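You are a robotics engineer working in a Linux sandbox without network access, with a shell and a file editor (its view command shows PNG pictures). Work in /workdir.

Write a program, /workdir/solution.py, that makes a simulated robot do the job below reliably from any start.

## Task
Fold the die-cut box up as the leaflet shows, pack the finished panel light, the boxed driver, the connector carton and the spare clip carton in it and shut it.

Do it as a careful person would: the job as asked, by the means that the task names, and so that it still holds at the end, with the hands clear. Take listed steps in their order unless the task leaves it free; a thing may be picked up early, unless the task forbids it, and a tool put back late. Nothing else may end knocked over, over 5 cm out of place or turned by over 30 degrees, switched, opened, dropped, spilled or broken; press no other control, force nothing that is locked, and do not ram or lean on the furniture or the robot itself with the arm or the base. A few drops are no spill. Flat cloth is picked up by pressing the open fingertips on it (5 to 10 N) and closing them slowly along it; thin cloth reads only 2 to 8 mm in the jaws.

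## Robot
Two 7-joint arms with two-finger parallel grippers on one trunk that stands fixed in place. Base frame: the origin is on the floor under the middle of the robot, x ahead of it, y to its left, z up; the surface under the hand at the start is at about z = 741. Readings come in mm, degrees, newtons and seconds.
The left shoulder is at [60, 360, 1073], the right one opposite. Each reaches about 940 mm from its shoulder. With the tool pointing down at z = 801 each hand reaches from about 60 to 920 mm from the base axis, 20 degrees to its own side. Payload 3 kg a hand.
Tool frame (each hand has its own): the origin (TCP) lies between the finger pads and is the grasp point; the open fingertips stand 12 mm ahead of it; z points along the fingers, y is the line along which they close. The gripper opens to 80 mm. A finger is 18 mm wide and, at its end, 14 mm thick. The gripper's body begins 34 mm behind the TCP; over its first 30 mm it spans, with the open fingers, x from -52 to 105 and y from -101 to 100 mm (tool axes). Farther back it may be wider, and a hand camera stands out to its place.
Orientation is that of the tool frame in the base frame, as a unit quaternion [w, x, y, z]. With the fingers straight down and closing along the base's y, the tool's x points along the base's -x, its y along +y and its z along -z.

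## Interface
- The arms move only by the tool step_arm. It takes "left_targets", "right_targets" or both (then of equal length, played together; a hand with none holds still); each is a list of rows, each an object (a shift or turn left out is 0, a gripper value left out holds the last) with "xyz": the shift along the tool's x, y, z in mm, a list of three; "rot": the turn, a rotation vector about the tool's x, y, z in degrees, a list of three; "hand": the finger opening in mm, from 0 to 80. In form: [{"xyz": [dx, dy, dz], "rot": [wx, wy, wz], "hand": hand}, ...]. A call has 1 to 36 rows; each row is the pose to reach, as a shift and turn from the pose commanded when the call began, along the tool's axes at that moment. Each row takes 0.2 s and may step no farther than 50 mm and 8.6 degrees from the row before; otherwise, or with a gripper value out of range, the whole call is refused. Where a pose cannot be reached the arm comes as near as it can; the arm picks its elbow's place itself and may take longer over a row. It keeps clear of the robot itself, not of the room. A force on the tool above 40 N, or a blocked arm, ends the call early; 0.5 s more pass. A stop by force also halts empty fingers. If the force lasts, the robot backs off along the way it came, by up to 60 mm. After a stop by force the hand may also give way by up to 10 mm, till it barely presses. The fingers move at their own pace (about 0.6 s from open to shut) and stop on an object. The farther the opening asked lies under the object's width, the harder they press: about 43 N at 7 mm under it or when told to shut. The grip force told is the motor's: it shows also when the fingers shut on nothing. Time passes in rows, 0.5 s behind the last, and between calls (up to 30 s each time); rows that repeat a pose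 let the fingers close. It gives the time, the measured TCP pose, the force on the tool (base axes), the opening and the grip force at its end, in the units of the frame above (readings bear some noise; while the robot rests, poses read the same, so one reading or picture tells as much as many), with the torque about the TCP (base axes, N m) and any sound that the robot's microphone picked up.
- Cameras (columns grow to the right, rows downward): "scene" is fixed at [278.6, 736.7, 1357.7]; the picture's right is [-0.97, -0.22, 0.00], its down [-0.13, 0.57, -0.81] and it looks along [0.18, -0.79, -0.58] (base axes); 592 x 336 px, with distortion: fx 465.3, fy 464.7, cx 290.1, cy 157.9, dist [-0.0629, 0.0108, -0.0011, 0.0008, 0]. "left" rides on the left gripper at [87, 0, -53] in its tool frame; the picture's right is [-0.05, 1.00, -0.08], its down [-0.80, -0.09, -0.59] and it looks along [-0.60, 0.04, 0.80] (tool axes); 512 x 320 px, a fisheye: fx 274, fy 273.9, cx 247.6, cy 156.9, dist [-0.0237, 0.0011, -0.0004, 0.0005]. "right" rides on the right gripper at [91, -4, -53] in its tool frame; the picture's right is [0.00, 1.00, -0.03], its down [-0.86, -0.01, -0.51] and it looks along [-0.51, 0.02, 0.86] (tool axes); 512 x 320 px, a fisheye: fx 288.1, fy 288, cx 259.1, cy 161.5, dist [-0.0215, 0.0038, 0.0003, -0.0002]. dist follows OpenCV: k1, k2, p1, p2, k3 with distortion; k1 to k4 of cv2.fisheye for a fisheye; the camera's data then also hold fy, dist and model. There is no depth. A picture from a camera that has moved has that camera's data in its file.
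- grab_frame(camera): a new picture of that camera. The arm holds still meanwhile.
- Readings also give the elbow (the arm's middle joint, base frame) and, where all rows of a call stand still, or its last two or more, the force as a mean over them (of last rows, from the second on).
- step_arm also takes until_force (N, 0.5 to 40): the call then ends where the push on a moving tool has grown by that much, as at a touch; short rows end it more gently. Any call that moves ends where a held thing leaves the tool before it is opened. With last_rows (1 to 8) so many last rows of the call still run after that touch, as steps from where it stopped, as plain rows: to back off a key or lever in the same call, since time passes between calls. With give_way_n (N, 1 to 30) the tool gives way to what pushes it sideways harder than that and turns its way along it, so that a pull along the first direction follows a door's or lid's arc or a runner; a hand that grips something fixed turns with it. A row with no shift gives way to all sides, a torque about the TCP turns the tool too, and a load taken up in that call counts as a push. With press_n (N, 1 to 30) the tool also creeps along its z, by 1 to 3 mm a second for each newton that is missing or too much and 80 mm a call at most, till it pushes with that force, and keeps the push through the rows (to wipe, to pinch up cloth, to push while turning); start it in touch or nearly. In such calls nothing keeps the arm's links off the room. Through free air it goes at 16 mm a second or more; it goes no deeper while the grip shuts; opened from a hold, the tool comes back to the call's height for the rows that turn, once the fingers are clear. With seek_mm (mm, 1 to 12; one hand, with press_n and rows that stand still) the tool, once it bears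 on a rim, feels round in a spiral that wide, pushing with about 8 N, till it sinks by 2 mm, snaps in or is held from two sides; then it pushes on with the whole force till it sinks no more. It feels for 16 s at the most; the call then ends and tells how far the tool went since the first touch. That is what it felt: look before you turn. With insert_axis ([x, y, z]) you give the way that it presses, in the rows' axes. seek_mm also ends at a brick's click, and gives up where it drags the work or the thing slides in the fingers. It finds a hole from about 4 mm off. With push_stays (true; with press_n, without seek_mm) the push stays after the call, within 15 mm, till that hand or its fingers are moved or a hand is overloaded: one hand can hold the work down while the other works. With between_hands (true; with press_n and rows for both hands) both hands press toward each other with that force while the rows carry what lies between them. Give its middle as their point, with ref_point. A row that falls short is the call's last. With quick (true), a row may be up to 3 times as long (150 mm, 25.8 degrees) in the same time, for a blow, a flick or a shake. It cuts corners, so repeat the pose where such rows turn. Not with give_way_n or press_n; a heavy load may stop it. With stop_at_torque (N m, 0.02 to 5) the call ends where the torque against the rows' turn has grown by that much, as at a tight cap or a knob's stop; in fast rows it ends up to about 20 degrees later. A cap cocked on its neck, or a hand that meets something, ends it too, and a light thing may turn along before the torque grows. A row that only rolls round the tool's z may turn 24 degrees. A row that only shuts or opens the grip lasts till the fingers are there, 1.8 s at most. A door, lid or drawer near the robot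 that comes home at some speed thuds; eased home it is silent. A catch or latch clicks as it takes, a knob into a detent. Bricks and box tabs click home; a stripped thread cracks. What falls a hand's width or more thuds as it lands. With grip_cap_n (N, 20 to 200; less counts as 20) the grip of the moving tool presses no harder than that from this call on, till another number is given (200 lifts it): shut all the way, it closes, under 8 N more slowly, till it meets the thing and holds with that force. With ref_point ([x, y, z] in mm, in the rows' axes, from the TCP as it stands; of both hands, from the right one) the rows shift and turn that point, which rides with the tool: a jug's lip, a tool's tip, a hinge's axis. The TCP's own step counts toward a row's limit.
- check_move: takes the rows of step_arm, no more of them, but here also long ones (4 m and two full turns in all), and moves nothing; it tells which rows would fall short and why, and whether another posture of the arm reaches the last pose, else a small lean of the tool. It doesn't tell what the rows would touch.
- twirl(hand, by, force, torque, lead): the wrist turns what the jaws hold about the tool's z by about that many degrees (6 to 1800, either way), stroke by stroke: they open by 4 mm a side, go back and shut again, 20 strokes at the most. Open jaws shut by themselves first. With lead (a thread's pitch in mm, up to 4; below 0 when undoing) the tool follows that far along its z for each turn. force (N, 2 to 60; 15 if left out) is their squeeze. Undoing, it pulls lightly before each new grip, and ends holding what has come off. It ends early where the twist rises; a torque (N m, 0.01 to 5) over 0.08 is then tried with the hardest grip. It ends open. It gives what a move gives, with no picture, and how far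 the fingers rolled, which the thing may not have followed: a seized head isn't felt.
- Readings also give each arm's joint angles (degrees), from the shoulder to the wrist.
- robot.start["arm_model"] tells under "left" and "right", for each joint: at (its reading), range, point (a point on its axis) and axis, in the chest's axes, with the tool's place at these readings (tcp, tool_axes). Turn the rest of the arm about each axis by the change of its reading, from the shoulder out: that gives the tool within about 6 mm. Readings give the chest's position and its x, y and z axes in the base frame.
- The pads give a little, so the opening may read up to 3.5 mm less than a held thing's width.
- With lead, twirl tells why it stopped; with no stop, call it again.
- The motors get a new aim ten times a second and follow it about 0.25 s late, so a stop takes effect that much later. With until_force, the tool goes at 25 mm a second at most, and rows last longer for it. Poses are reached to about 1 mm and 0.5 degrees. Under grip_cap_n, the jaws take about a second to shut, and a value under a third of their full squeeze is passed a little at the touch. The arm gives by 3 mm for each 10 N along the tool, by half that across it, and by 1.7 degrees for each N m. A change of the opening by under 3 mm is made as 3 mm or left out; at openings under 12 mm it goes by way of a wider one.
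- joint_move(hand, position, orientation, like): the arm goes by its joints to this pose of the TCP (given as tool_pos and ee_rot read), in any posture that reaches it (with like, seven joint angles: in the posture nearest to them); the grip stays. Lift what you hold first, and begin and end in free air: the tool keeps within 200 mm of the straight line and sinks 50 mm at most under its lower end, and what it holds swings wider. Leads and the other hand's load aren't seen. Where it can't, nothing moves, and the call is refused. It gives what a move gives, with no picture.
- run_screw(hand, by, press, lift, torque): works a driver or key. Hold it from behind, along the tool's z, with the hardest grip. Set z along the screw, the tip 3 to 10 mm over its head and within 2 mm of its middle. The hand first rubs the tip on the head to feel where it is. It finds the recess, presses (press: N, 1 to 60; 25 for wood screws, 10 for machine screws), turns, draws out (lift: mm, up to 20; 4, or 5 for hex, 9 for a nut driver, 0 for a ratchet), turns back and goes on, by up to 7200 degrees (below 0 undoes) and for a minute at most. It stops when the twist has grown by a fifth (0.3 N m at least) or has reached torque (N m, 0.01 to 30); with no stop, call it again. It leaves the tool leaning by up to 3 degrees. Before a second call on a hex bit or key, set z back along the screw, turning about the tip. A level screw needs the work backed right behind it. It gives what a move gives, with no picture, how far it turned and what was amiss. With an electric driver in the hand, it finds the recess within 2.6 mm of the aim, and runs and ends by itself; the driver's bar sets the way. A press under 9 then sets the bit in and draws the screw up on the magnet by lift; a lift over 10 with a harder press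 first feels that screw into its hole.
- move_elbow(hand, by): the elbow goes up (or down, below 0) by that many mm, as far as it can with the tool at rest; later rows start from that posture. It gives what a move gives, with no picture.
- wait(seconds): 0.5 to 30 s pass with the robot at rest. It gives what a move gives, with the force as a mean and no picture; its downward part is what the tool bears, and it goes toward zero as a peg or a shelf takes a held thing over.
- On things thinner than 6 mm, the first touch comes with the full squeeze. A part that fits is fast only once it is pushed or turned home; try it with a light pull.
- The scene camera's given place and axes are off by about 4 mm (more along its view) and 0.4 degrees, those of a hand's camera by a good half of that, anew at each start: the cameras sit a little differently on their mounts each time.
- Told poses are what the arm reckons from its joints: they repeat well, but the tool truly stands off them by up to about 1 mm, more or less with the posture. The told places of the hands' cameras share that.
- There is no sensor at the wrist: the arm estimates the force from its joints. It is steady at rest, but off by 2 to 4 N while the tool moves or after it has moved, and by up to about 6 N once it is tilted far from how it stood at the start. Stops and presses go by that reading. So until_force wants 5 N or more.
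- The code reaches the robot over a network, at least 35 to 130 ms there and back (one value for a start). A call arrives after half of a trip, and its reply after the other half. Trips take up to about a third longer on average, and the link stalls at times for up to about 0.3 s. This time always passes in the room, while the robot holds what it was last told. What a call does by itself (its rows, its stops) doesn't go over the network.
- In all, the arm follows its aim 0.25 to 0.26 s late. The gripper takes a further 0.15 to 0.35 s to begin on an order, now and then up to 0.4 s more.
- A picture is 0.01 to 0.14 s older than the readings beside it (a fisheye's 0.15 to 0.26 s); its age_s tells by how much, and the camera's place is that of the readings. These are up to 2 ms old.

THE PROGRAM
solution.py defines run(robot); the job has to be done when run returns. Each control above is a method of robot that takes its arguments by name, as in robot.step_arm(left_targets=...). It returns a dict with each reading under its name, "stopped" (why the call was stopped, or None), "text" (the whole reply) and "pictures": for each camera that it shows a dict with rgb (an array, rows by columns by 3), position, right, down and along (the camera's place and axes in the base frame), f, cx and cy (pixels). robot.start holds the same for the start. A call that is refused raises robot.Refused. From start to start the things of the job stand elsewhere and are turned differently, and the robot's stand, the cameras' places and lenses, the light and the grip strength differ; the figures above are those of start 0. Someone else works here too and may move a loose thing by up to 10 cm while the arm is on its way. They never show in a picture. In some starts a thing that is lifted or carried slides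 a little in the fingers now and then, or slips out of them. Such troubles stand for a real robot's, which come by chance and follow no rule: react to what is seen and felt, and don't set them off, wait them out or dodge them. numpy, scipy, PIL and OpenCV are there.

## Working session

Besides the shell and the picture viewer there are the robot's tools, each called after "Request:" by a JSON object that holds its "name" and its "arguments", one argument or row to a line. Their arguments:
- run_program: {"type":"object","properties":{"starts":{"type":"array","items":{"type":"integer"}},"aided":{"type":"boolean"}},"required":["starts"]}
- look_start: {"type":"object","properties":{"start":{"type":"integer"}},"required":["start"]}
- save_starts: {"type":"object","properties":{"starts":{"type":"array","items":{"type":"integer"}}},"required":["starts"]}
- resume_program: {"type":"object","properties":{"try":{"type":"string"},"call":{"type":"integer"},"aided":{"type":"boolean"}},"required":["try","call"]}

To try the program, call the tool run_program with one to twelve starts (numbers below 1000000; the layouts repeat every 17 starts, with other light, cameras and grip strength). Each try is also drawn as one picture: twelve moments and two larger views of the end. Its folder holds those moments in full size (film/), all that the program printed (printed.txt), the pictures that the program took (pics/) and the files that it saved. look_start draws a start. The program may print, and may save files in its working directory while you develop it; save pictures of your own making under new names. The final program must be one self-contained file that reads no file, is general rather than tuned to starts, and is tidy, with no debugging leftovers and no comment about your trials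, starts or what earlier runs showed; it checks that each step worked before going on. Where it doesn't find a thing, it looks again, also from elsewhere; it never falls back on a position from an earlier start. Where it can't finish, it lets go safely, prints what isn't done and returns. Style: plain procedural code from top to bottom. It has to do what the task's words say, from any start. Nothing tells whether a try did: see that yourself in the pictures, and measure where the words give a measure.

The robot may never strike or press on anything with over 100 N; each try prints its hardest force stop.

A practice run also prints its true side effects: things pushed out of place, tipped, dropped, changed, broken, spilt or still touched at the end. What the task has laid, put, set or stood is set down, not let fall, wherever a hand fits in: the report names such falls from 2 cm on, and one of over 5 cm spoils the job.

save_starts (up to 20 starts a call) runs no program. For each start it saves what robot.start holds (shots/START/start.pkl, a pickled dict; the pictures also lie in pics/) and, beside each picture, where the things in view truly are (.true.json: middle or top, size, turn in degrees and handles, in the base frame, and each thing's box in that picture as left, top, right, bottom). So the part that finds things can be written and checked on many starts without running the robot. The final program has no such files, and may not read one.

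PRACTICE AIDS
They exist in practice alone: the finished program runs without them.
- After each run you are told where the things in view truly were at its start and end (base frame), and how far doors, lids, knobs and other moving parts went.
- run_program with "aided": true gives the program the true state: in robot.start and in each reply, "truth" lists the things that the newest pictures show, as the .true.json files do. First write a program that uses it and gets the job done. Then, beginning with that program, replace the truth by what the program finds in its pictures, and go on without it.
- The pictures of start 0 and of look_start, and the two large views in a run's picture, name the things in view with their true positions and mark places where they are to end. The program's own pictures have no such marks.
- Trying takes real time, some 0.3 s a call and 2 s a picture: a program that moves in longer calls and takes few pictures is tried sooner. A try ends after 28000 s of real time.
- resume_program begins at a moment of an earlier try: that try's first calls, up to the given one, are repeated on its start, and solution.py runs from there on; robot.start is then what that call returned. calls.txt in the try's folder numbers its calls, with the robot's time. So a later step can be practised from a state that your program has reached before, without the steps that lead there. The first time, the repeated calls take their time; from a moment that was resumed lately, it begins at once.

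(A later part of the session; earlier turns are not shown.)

View /workdir/chk_packed2.png

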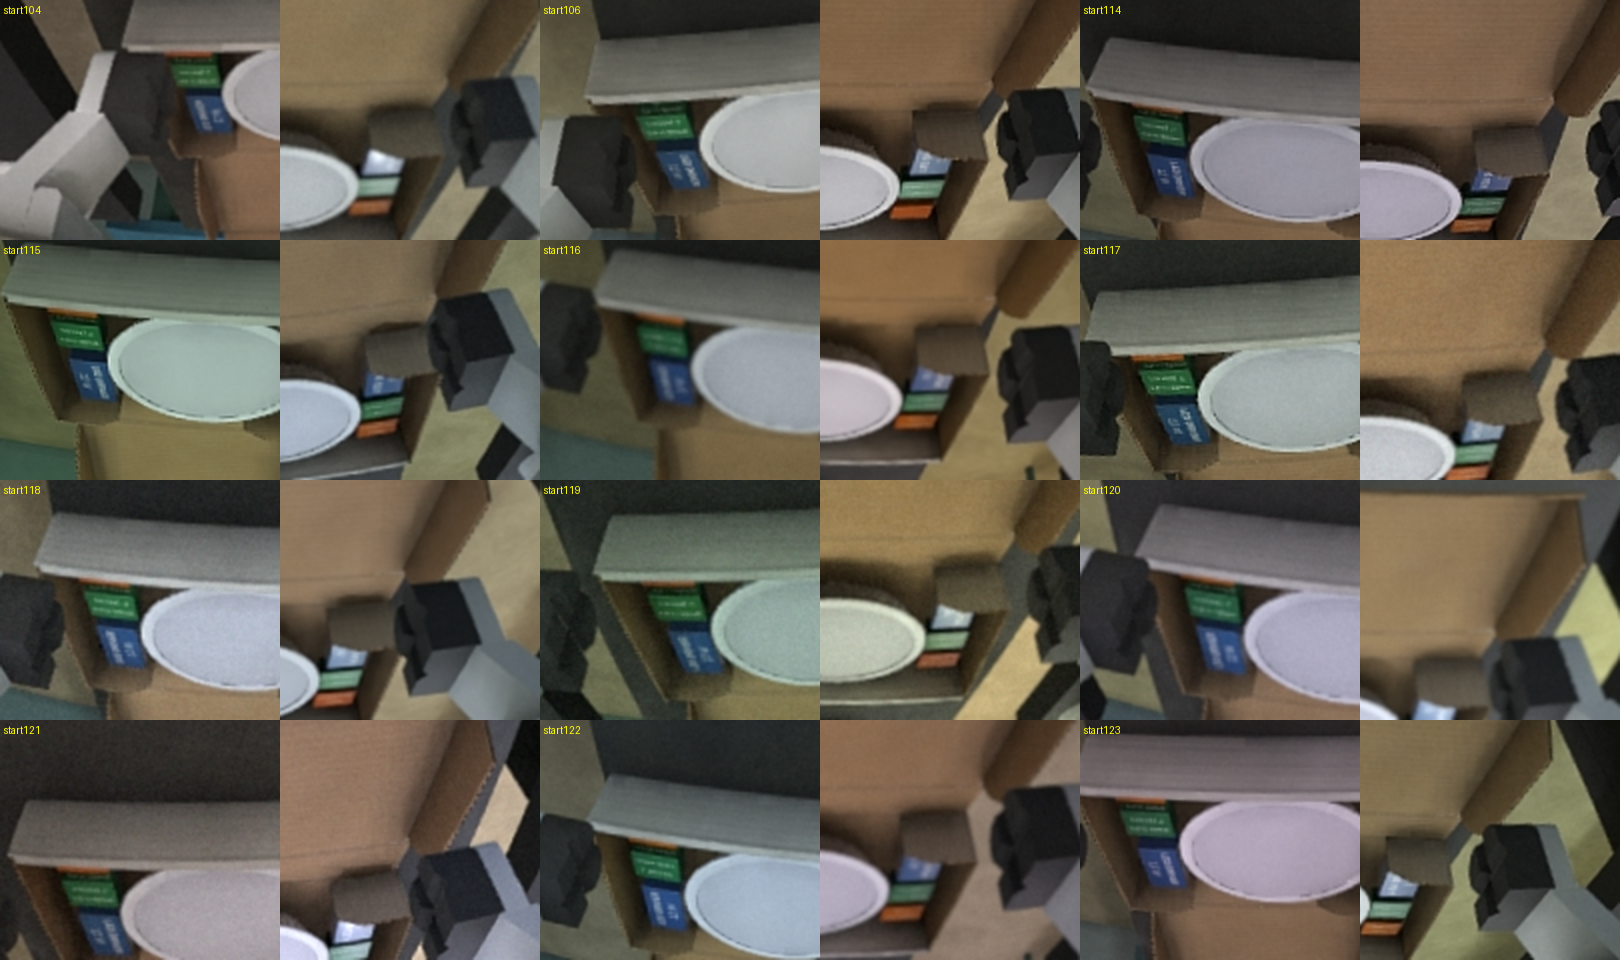

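View /workdir/chk_clear.png

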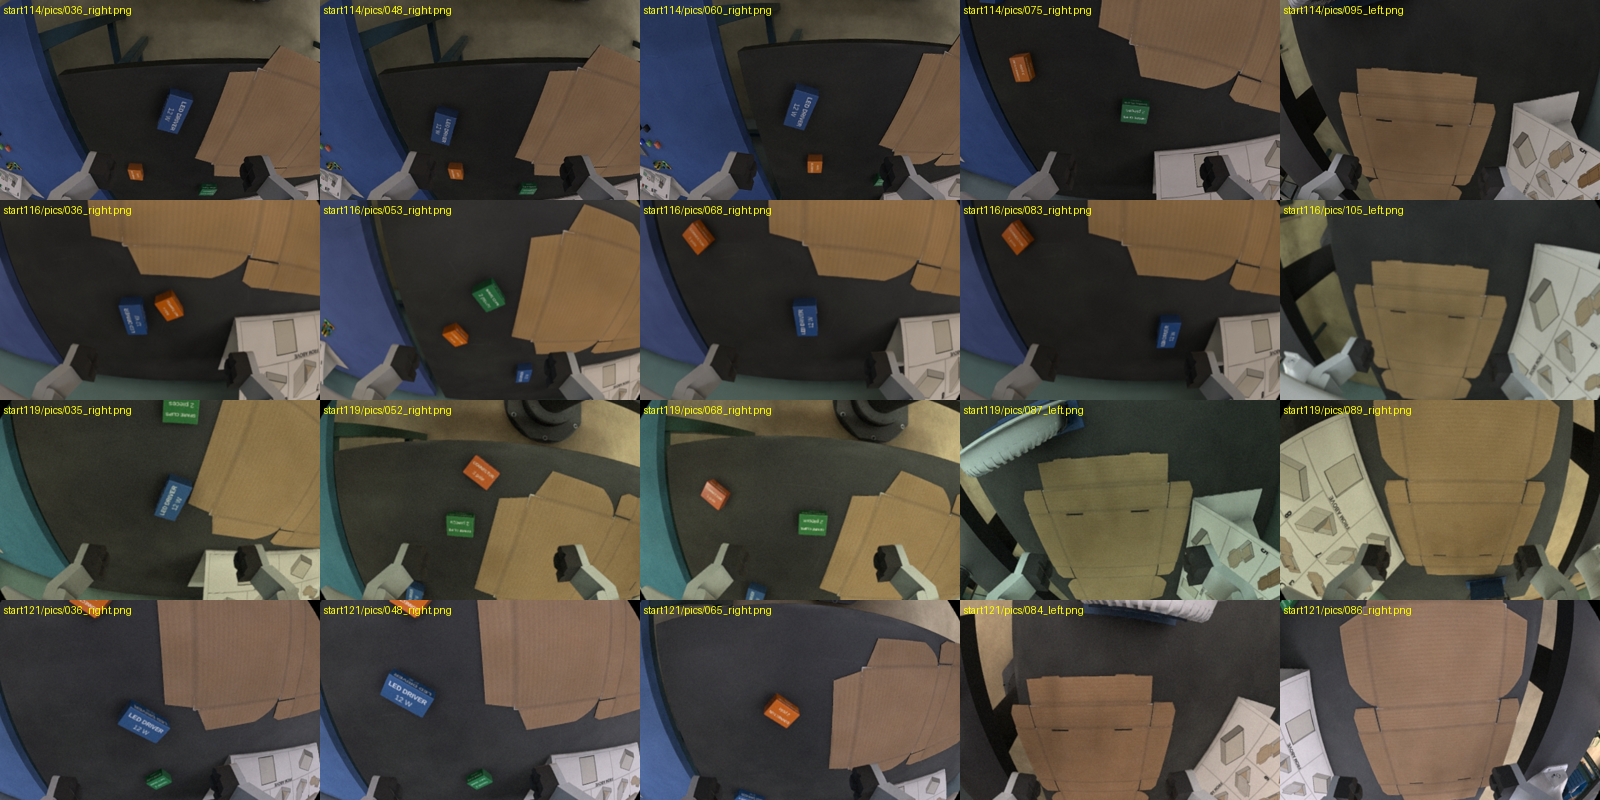

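```bash
cd /workdir && python3 - <<'E'
from PIL import Image
M=Image.new('RGB',(1024,320))
for i,n in enumerate(('036','048')):
    M.paste(Image.open(f'runs/101_start115/pics/{n}_right.png').convert('RGB'),(512*i,0))
M.save('chk_115.png')
E
for d in runs/101_*; do cmp solution.py $d/solution.py || echo DIFF $d; done; grep -n -E "open\(|truth|pickle|imwrite|\.save\(|import " solution.py
```

```text
7:from contextlib import suppress
8:from types import SimpleNamespace
10:import cv2
11:import numpy as np
12:from scipy import ndimage
13:from scipy.spatial.transform import Rotation
```

View /workdir/chk_115.png

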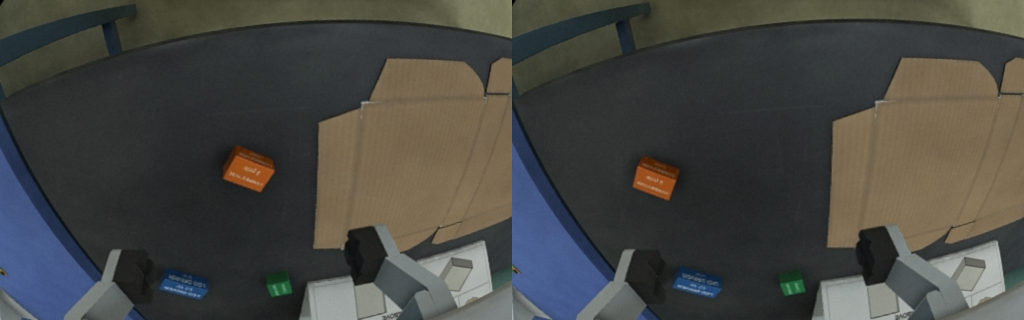

